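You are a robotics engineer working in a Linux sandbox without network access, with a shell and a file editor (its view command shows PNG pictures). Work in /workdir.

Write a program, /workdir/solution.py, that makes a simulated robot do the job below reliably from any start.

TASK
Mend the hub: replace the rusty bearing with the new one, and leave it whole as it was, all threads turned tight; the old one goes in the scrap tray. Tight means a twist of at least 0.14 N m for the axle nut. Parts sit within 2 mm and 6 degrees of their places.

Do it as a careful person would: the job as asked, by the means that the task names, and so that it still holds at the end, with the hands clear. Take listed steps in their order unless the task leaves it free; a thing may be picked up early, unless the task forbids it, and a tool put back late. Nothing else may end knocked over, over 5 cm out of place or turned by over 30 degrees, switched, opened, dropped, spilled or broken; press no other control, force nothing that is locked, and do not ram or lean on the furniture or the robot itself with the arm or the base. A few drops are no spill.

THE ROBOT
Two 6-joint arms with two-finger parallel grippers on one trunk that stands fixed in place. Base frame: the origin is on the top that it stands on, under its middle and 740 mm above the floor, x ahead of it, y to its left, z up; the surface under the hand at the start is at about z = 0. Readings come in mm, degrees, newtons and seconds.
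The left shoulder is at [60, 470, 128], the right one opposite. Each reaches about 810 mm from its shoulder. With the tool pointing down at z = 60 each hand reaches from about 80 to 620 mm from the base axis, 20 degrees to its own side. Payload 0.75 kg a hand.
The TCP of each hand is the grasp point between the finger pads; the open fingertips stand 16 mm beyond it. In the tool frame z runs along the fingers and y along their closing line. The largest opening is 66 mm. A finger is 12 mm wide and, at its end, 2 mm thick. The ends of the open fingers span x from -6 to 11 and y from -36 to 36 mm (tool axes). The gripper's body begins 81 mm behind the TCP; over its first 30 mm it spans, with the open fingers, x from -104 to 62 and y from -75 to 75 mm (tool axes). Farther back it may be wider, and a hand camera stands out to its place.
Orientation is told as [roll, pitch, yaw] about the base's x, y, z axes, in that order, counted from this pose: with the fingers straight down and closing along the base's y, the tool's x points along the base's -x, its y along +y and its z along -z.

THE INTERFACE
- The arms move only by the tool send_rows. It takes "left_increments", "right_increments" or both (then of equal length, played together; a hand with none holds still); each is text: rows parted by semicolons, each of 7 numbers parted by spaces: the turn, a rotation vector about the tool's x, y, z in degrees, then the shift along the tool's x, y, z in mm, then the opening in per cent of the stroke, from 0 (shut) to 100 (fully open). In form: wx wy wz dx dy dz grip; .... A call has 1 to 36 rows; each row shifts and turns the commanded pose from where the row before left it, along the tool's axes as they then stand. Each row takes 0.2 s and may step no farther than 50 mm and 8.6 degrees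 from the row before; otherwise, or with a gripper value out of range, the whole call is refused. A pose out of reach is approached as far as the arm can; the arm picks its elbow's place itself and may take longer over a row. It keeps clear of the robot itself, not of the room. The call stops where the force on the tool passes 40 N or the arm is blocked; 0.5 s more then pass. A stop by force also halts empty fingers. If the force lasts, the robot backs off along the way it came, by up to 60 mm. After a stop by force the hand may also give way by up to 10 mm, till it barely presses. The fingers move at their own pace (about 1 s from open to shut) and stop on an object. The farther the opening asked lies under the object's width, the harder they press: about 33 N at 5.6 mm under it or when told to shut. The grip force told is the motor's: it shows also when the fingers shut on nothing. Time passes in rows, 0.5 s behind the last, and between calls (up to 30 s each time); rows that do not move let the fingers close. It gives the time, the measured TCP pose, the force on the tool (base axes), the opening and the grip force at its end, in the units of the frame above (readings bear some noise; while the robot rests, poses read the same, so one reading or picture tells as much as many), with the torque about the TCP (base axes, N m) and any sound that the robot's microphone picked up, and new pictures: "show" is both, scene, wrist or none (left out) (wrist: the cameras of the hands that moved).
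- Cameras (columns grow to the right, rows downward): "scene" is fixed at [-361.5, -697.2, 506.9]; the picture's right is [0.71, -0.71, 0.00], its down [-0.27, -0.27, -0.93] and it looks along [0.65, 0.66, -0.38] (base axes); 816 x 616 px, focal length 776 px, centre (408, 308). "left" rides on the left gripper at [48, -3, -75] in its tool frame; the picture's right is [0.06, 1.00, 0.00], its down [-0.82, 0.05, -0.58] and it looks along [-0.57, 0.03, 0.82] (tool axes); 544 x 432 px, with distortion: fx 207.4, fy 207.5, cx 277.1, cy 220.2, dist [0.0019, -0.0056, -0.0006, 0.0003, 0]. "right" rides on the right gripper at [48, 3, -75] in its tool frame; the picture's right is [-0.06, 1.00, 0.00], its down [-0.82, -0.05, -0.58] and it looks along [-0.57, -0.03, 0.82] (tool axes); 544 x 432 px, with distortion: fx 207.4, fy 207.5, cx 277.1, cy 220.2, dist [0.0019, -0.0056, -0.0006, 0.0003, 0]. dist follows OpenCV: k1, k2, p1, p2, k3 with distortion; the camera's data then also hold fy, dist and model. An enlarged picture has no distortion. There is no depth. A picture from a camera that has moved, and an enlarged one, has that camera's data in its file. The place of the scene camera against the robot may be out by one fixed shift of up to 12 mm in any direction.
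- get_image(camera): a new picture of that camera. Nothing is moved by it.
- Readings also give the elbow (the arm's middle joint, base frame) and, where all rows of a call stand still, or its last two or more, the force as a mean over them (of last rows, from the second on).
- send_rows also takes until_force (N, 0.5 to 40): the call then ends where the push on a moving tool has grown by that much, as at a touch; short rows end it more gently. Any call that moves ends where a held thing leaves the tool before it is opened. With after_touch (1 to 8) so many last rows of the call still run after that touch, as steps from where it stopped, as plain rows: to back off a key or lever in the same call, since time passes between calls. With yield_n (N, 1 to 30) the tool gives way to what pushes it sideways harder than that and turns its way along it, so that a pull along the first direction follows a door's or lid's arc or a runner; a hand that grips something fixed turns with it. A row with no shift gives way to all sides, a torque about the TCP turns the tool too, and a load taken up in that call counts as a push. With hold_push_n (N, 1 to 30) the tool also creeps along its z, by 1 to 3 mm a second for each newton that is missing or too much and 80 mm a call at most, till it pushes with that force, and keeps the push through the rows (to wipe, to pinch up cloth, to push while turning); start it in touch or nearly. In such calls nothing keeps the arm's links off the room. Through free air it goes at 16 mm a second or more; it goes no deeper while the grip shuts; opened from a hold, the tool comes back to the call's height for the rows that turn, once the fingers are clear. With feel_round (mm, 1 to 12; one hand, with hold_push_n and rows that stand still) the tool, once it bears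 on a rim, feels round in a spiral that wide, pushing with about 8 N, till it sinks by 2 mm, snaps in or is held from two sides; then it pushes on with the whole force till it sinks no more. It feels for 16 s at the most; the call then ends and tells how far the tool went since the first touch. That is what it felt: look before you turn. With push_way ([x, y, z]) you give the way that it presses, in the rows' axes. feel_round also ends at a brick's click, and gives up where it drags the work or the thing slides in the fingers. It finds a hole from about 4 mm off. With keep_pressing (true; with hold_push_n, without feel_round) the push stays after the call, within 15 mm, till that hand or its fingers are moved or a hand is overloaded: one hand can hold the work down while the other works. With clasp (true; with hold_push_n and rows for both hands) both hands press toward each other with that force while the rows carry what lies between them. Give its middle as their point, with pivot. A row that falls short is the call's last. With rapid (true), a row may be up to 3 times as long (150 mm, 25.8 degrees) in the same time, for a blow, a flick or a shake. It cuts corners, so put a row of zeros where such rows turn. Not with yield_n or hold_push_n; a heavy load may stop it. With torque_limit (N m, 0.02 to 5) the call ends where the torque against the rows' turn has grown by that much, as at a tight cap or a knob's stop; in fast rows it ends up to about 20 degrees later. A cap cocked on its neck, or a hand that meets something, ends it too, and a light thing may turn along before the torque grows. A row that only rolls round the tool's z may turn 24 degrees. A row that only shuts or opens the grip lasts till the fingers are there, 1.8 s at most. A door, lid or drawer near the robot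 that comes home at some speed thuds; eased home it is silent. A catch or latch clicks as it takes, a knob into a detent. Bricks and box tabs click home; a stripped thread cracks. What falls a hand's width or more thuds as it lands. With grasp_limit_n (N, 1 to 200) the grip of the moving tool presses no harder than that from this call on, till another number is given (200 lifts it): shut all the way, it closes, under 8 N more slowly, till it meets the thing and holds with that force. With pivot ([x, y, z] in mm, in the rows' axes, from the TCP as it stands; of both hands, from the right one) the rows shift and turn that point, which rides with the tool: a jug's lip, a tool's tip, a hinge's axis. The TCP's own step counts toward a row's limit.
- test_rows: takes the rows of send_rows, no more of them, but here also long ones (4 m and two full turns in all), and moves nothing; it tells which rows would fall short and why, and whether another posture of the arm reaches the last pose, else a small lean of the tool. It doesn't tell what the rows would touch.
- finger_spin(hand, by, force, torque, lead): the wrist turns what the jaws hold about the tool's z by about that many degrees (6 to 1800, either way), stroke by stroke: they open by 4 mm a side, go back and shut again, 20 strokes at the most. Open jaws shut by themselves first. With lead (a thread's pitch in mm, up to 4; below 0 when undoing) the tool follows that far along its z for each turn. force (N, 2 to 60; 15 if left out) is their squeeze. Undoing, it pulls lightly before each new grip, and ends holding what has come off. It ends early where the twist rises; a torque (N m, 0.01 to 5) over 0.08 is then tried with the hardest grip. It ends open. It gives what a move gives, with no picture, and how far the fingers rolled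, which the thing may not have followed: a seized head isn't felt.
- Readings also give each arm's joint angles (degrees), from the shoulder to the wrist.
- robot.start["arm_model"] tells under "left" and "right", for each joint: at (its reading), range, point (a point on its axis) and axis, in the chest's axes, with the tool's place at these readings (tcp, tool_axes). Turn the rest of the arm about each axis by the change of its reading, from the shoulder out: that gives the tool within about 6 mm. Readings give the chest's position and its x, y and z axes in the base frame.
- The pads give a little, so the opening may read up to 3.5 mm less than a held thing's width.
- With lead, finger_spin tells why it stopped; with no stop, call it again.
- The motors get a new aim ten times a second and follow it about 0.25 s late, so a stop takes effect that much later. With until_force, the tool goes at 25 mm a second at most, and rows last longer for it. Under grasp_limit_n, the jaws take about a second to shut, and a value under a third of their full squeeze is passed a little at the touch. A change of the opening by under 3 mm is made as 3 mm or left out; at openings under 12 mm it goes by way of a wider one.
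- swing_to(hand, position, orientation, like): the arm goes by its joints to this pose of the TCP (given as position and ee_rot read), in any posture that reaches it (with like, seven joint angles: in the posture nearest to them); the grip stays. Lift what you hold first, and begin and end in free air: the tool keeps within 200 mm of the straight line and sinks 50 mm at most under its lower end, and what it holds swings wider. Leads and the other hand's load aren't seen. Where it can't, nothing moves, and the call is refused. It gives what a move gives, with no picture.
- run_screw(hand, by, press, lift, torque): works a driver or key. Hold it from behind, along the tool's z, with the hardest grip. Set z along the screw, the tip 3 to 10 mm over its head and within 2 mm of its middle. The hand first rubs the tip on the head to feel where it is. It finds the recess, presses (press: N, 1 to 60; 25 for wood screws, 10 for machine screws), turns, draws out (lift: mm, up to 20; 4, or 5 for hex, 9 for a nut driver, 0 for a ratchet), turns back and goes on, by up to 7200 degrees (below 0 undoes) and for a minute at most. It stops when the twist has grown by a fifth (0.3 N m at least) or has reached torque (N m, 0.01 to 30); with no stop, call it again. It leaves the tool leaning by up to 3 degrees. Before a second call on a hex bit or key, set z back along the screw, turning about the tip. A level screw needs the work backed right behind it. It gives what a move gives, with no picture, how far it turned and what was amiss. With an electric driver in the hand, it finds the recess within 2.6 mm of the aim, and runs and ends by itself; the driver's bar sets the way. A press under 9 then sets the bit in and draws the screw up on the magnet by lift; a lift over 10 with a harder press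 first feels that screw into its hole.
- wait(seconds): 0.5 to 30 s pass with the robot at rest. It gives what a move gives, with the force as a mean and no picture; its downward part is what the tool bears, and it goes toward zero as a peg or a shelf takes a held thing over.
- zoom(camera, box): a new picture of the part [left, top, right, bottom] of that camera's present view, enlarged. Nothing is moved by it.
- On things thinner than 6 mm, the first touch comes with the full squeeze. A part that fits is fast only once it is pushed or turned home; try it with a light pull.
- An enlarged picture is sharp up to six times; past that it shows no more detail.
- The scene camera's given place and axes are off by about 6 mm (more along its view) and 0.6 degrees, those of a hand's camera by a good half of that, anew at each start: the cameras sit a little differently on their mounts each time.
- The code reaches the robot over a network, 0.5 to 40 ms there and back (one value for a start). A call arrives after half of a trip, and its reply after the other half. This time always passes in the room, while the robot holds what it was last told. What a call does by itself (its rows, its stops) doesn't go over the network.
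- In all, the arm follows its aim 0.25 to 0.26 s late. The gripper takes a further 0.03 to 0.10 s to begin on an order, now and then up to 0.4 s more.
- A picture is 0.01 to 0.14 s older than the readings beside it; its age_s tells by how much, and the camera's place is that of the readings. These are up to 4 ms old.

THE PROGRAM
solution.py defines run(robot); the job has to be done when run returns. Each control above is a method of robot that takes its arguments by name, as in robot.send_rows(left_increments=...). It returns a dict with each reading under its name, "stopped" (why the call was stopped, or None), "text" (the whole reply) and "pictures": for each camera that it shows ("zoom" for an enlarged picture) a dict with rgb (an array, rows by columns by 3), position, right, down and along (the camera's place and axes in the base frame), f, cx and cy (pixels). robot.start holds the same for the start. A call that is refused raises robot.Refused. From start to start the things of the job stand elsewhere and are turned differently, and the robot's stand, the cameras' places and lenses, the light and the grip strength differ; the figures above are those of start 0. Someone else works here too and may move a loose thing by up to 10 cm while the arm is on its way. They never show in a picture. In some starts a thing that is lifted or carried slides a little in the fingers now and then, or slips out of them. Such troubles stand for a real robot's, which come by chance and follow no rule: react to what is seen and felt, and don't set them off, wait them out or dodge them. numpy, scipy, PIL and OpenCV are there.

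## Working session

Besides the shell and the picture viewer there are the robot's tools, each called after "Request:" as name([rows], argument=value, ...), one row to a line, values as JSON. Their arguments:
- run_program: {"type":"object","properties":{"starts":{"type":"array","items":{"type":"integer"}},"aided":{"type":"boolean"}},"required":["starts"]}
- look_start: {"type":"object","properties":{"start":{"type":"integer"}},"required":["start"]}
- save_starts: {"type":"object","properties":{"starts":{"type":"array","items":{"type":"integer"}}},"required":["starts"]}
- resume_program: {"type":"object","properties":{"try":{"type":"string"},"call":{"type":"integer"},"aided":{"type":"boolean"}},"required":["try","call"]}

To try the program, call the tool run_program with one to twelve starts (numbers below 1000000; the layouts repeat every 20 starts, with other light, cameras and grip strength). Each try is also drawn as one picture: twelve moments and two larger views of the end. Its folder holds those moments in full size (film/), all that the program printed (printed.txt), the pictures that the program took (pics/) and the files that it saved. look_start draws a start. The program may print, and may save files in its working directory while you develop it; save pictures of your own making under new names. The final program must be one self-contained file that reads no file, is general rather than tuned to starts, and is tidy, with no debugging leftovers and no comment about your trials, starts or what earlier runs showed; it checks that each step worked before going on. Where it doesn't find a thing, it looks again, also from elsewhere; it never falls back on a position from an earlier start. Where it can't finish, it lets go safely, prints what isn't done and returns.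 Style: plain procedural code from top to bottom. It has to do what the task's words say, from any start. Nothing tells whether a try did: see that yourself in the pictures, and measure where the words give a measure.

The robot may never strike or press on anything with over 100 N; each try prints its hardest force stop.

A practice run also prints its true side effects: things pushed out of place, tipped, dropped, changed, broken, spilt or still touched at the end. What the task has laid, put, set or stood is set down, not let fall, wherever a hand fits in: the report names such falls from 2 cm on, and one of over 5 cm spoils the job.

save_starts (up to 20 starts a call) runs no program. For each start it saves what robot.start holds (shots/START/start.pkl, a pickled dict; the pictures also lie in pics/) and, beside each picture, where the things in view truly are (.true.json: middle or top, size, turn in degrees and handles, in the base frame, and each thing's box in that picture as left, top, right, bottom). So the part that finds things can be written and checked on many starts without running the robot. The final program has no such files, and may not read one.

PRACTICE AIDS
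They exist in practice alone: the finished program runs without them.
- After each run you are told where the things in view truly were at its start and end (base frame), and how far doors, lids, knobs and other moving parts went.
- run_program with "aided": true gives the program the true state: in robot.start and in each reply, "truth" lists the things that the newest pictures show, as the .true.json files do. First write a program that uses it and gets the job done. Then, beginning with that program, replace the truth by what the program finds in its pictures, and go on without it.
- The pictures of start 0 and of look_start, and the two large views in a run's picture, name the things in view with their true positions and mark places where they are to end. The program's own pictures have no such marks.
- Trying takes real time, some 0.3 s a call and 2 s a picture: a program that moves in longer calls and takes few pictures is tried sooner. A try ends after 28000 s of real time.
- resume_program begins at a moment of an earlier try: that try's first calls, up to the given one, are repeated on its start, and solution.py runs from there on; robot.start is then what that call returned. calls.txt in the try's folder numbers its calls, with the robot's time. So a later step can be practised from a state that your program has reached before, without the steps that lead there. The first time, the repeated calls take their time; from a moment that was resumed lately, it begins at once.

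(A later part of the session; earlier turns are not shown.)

View /workdir/dev/a.png

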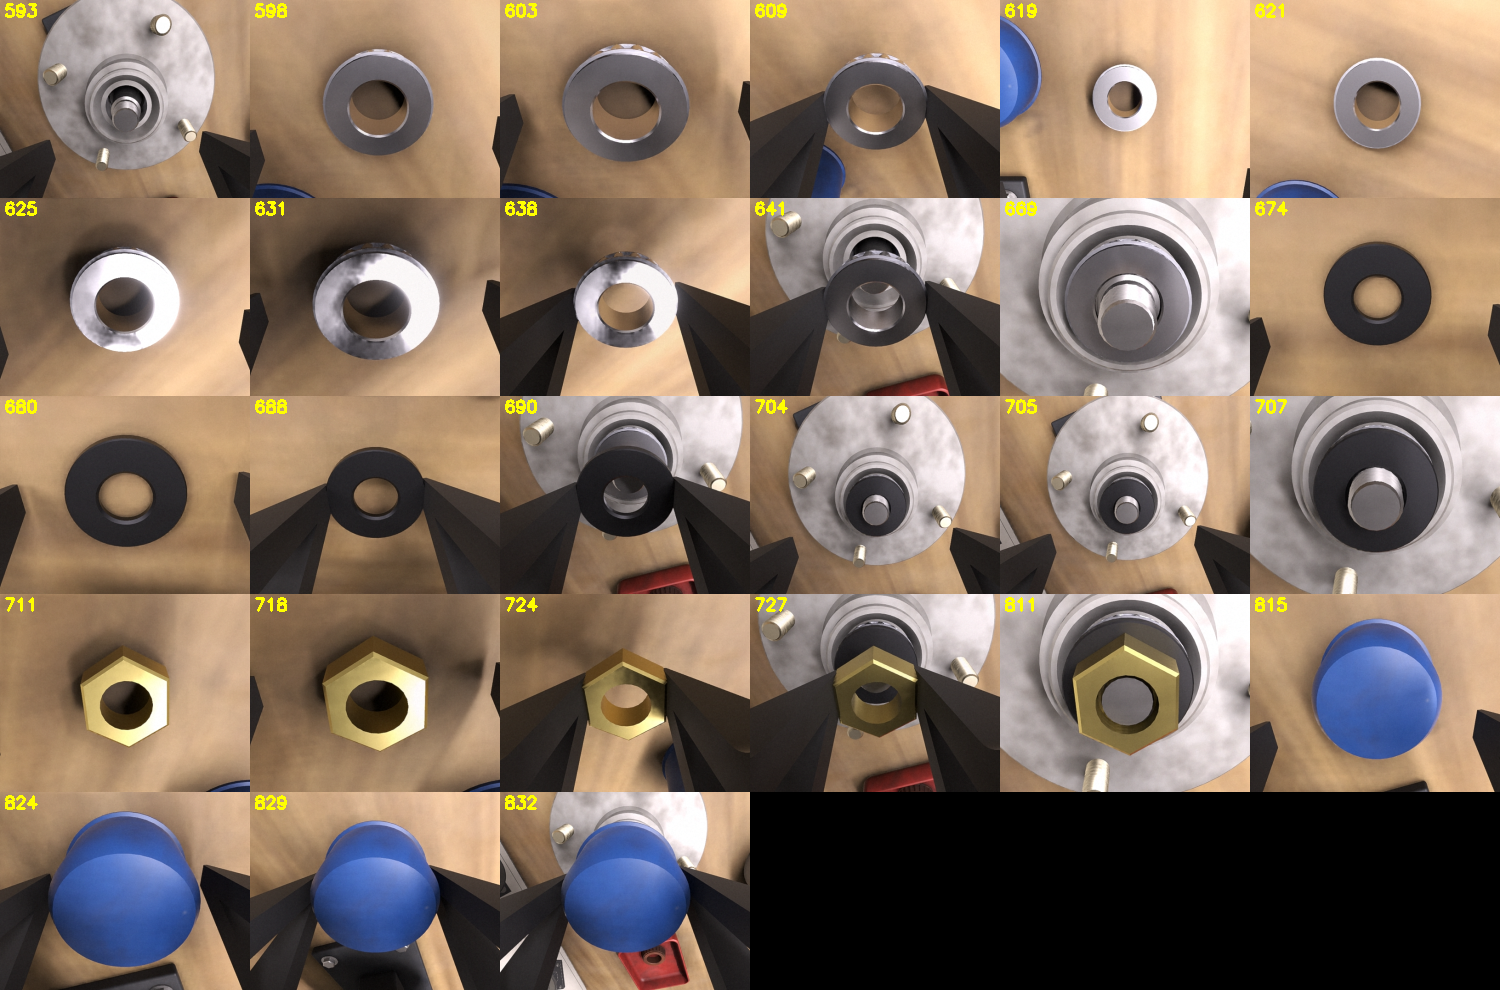

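```bash
cd /workdir && cmp solution.py runs/042_start427/solution.py && echo identical && python -m py_compile solution.py && echo compiles && wc -l solution.py && grep -nE "open\(|pickle|truth|imwrite|\.save\(|np\.load|imread" solution.py; ls runs | tail -20; for s in 416 417 418 419 420 421 422 423 424 425 426 427; do echo "== $s"; tail -n 4 runs/042_start$s/printed.txt; done
```

```text
identical
compiles
1620 solution.py
039_start413
039_start414
039_start415
040_start369
041_start369
042_start416
042_start417
042_start418
042_start419
042_start420
042_start421
042_start422
042_start423
042_start424
042_start425
042_start426
042_start427
043_start418
044_start409
044_start425
== 416
The hub is mended.
== 417
The hub is mended.
== 418
washer: it cannot be found
washer: it cannot be found
washer: it cannot be found
Stopped: the washer would not go as it should. Not done: take off the washer, take off the outer bearing, take off the hub, take off the rusty bearing, put on the new bearing, put on the hub, put on the outer bearing, put on the washer, put on the axle nut, put on the dust cap.
== 419
new bearing: it had to be gripped anew
The hub is mended.
== 420
hub: it is not where it was
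The hub is mended.
== 421
The hub is mended.
== 422
outer bearing: it does not stand where it was put
hub: it does not sit in its place
dust cap: it is not where it was
The hub is mended.
== 423
washer: it slipped out of the fingers
The hub is mended.
== 424
outer bearing: it slipped out of the fingers
new bearing: it had to be gripped anew
axle nut: it is not where it was
The hub is mended.
== 425
outer bearing: it slipped out of the fingers
washer: it slipped out of the fingers
The hub is mended.
== 426
new bearing: it had to be gripped anew
axle nut: it slipped out of the fingers
The hub is mended.
== 427
The hub is mended.
```

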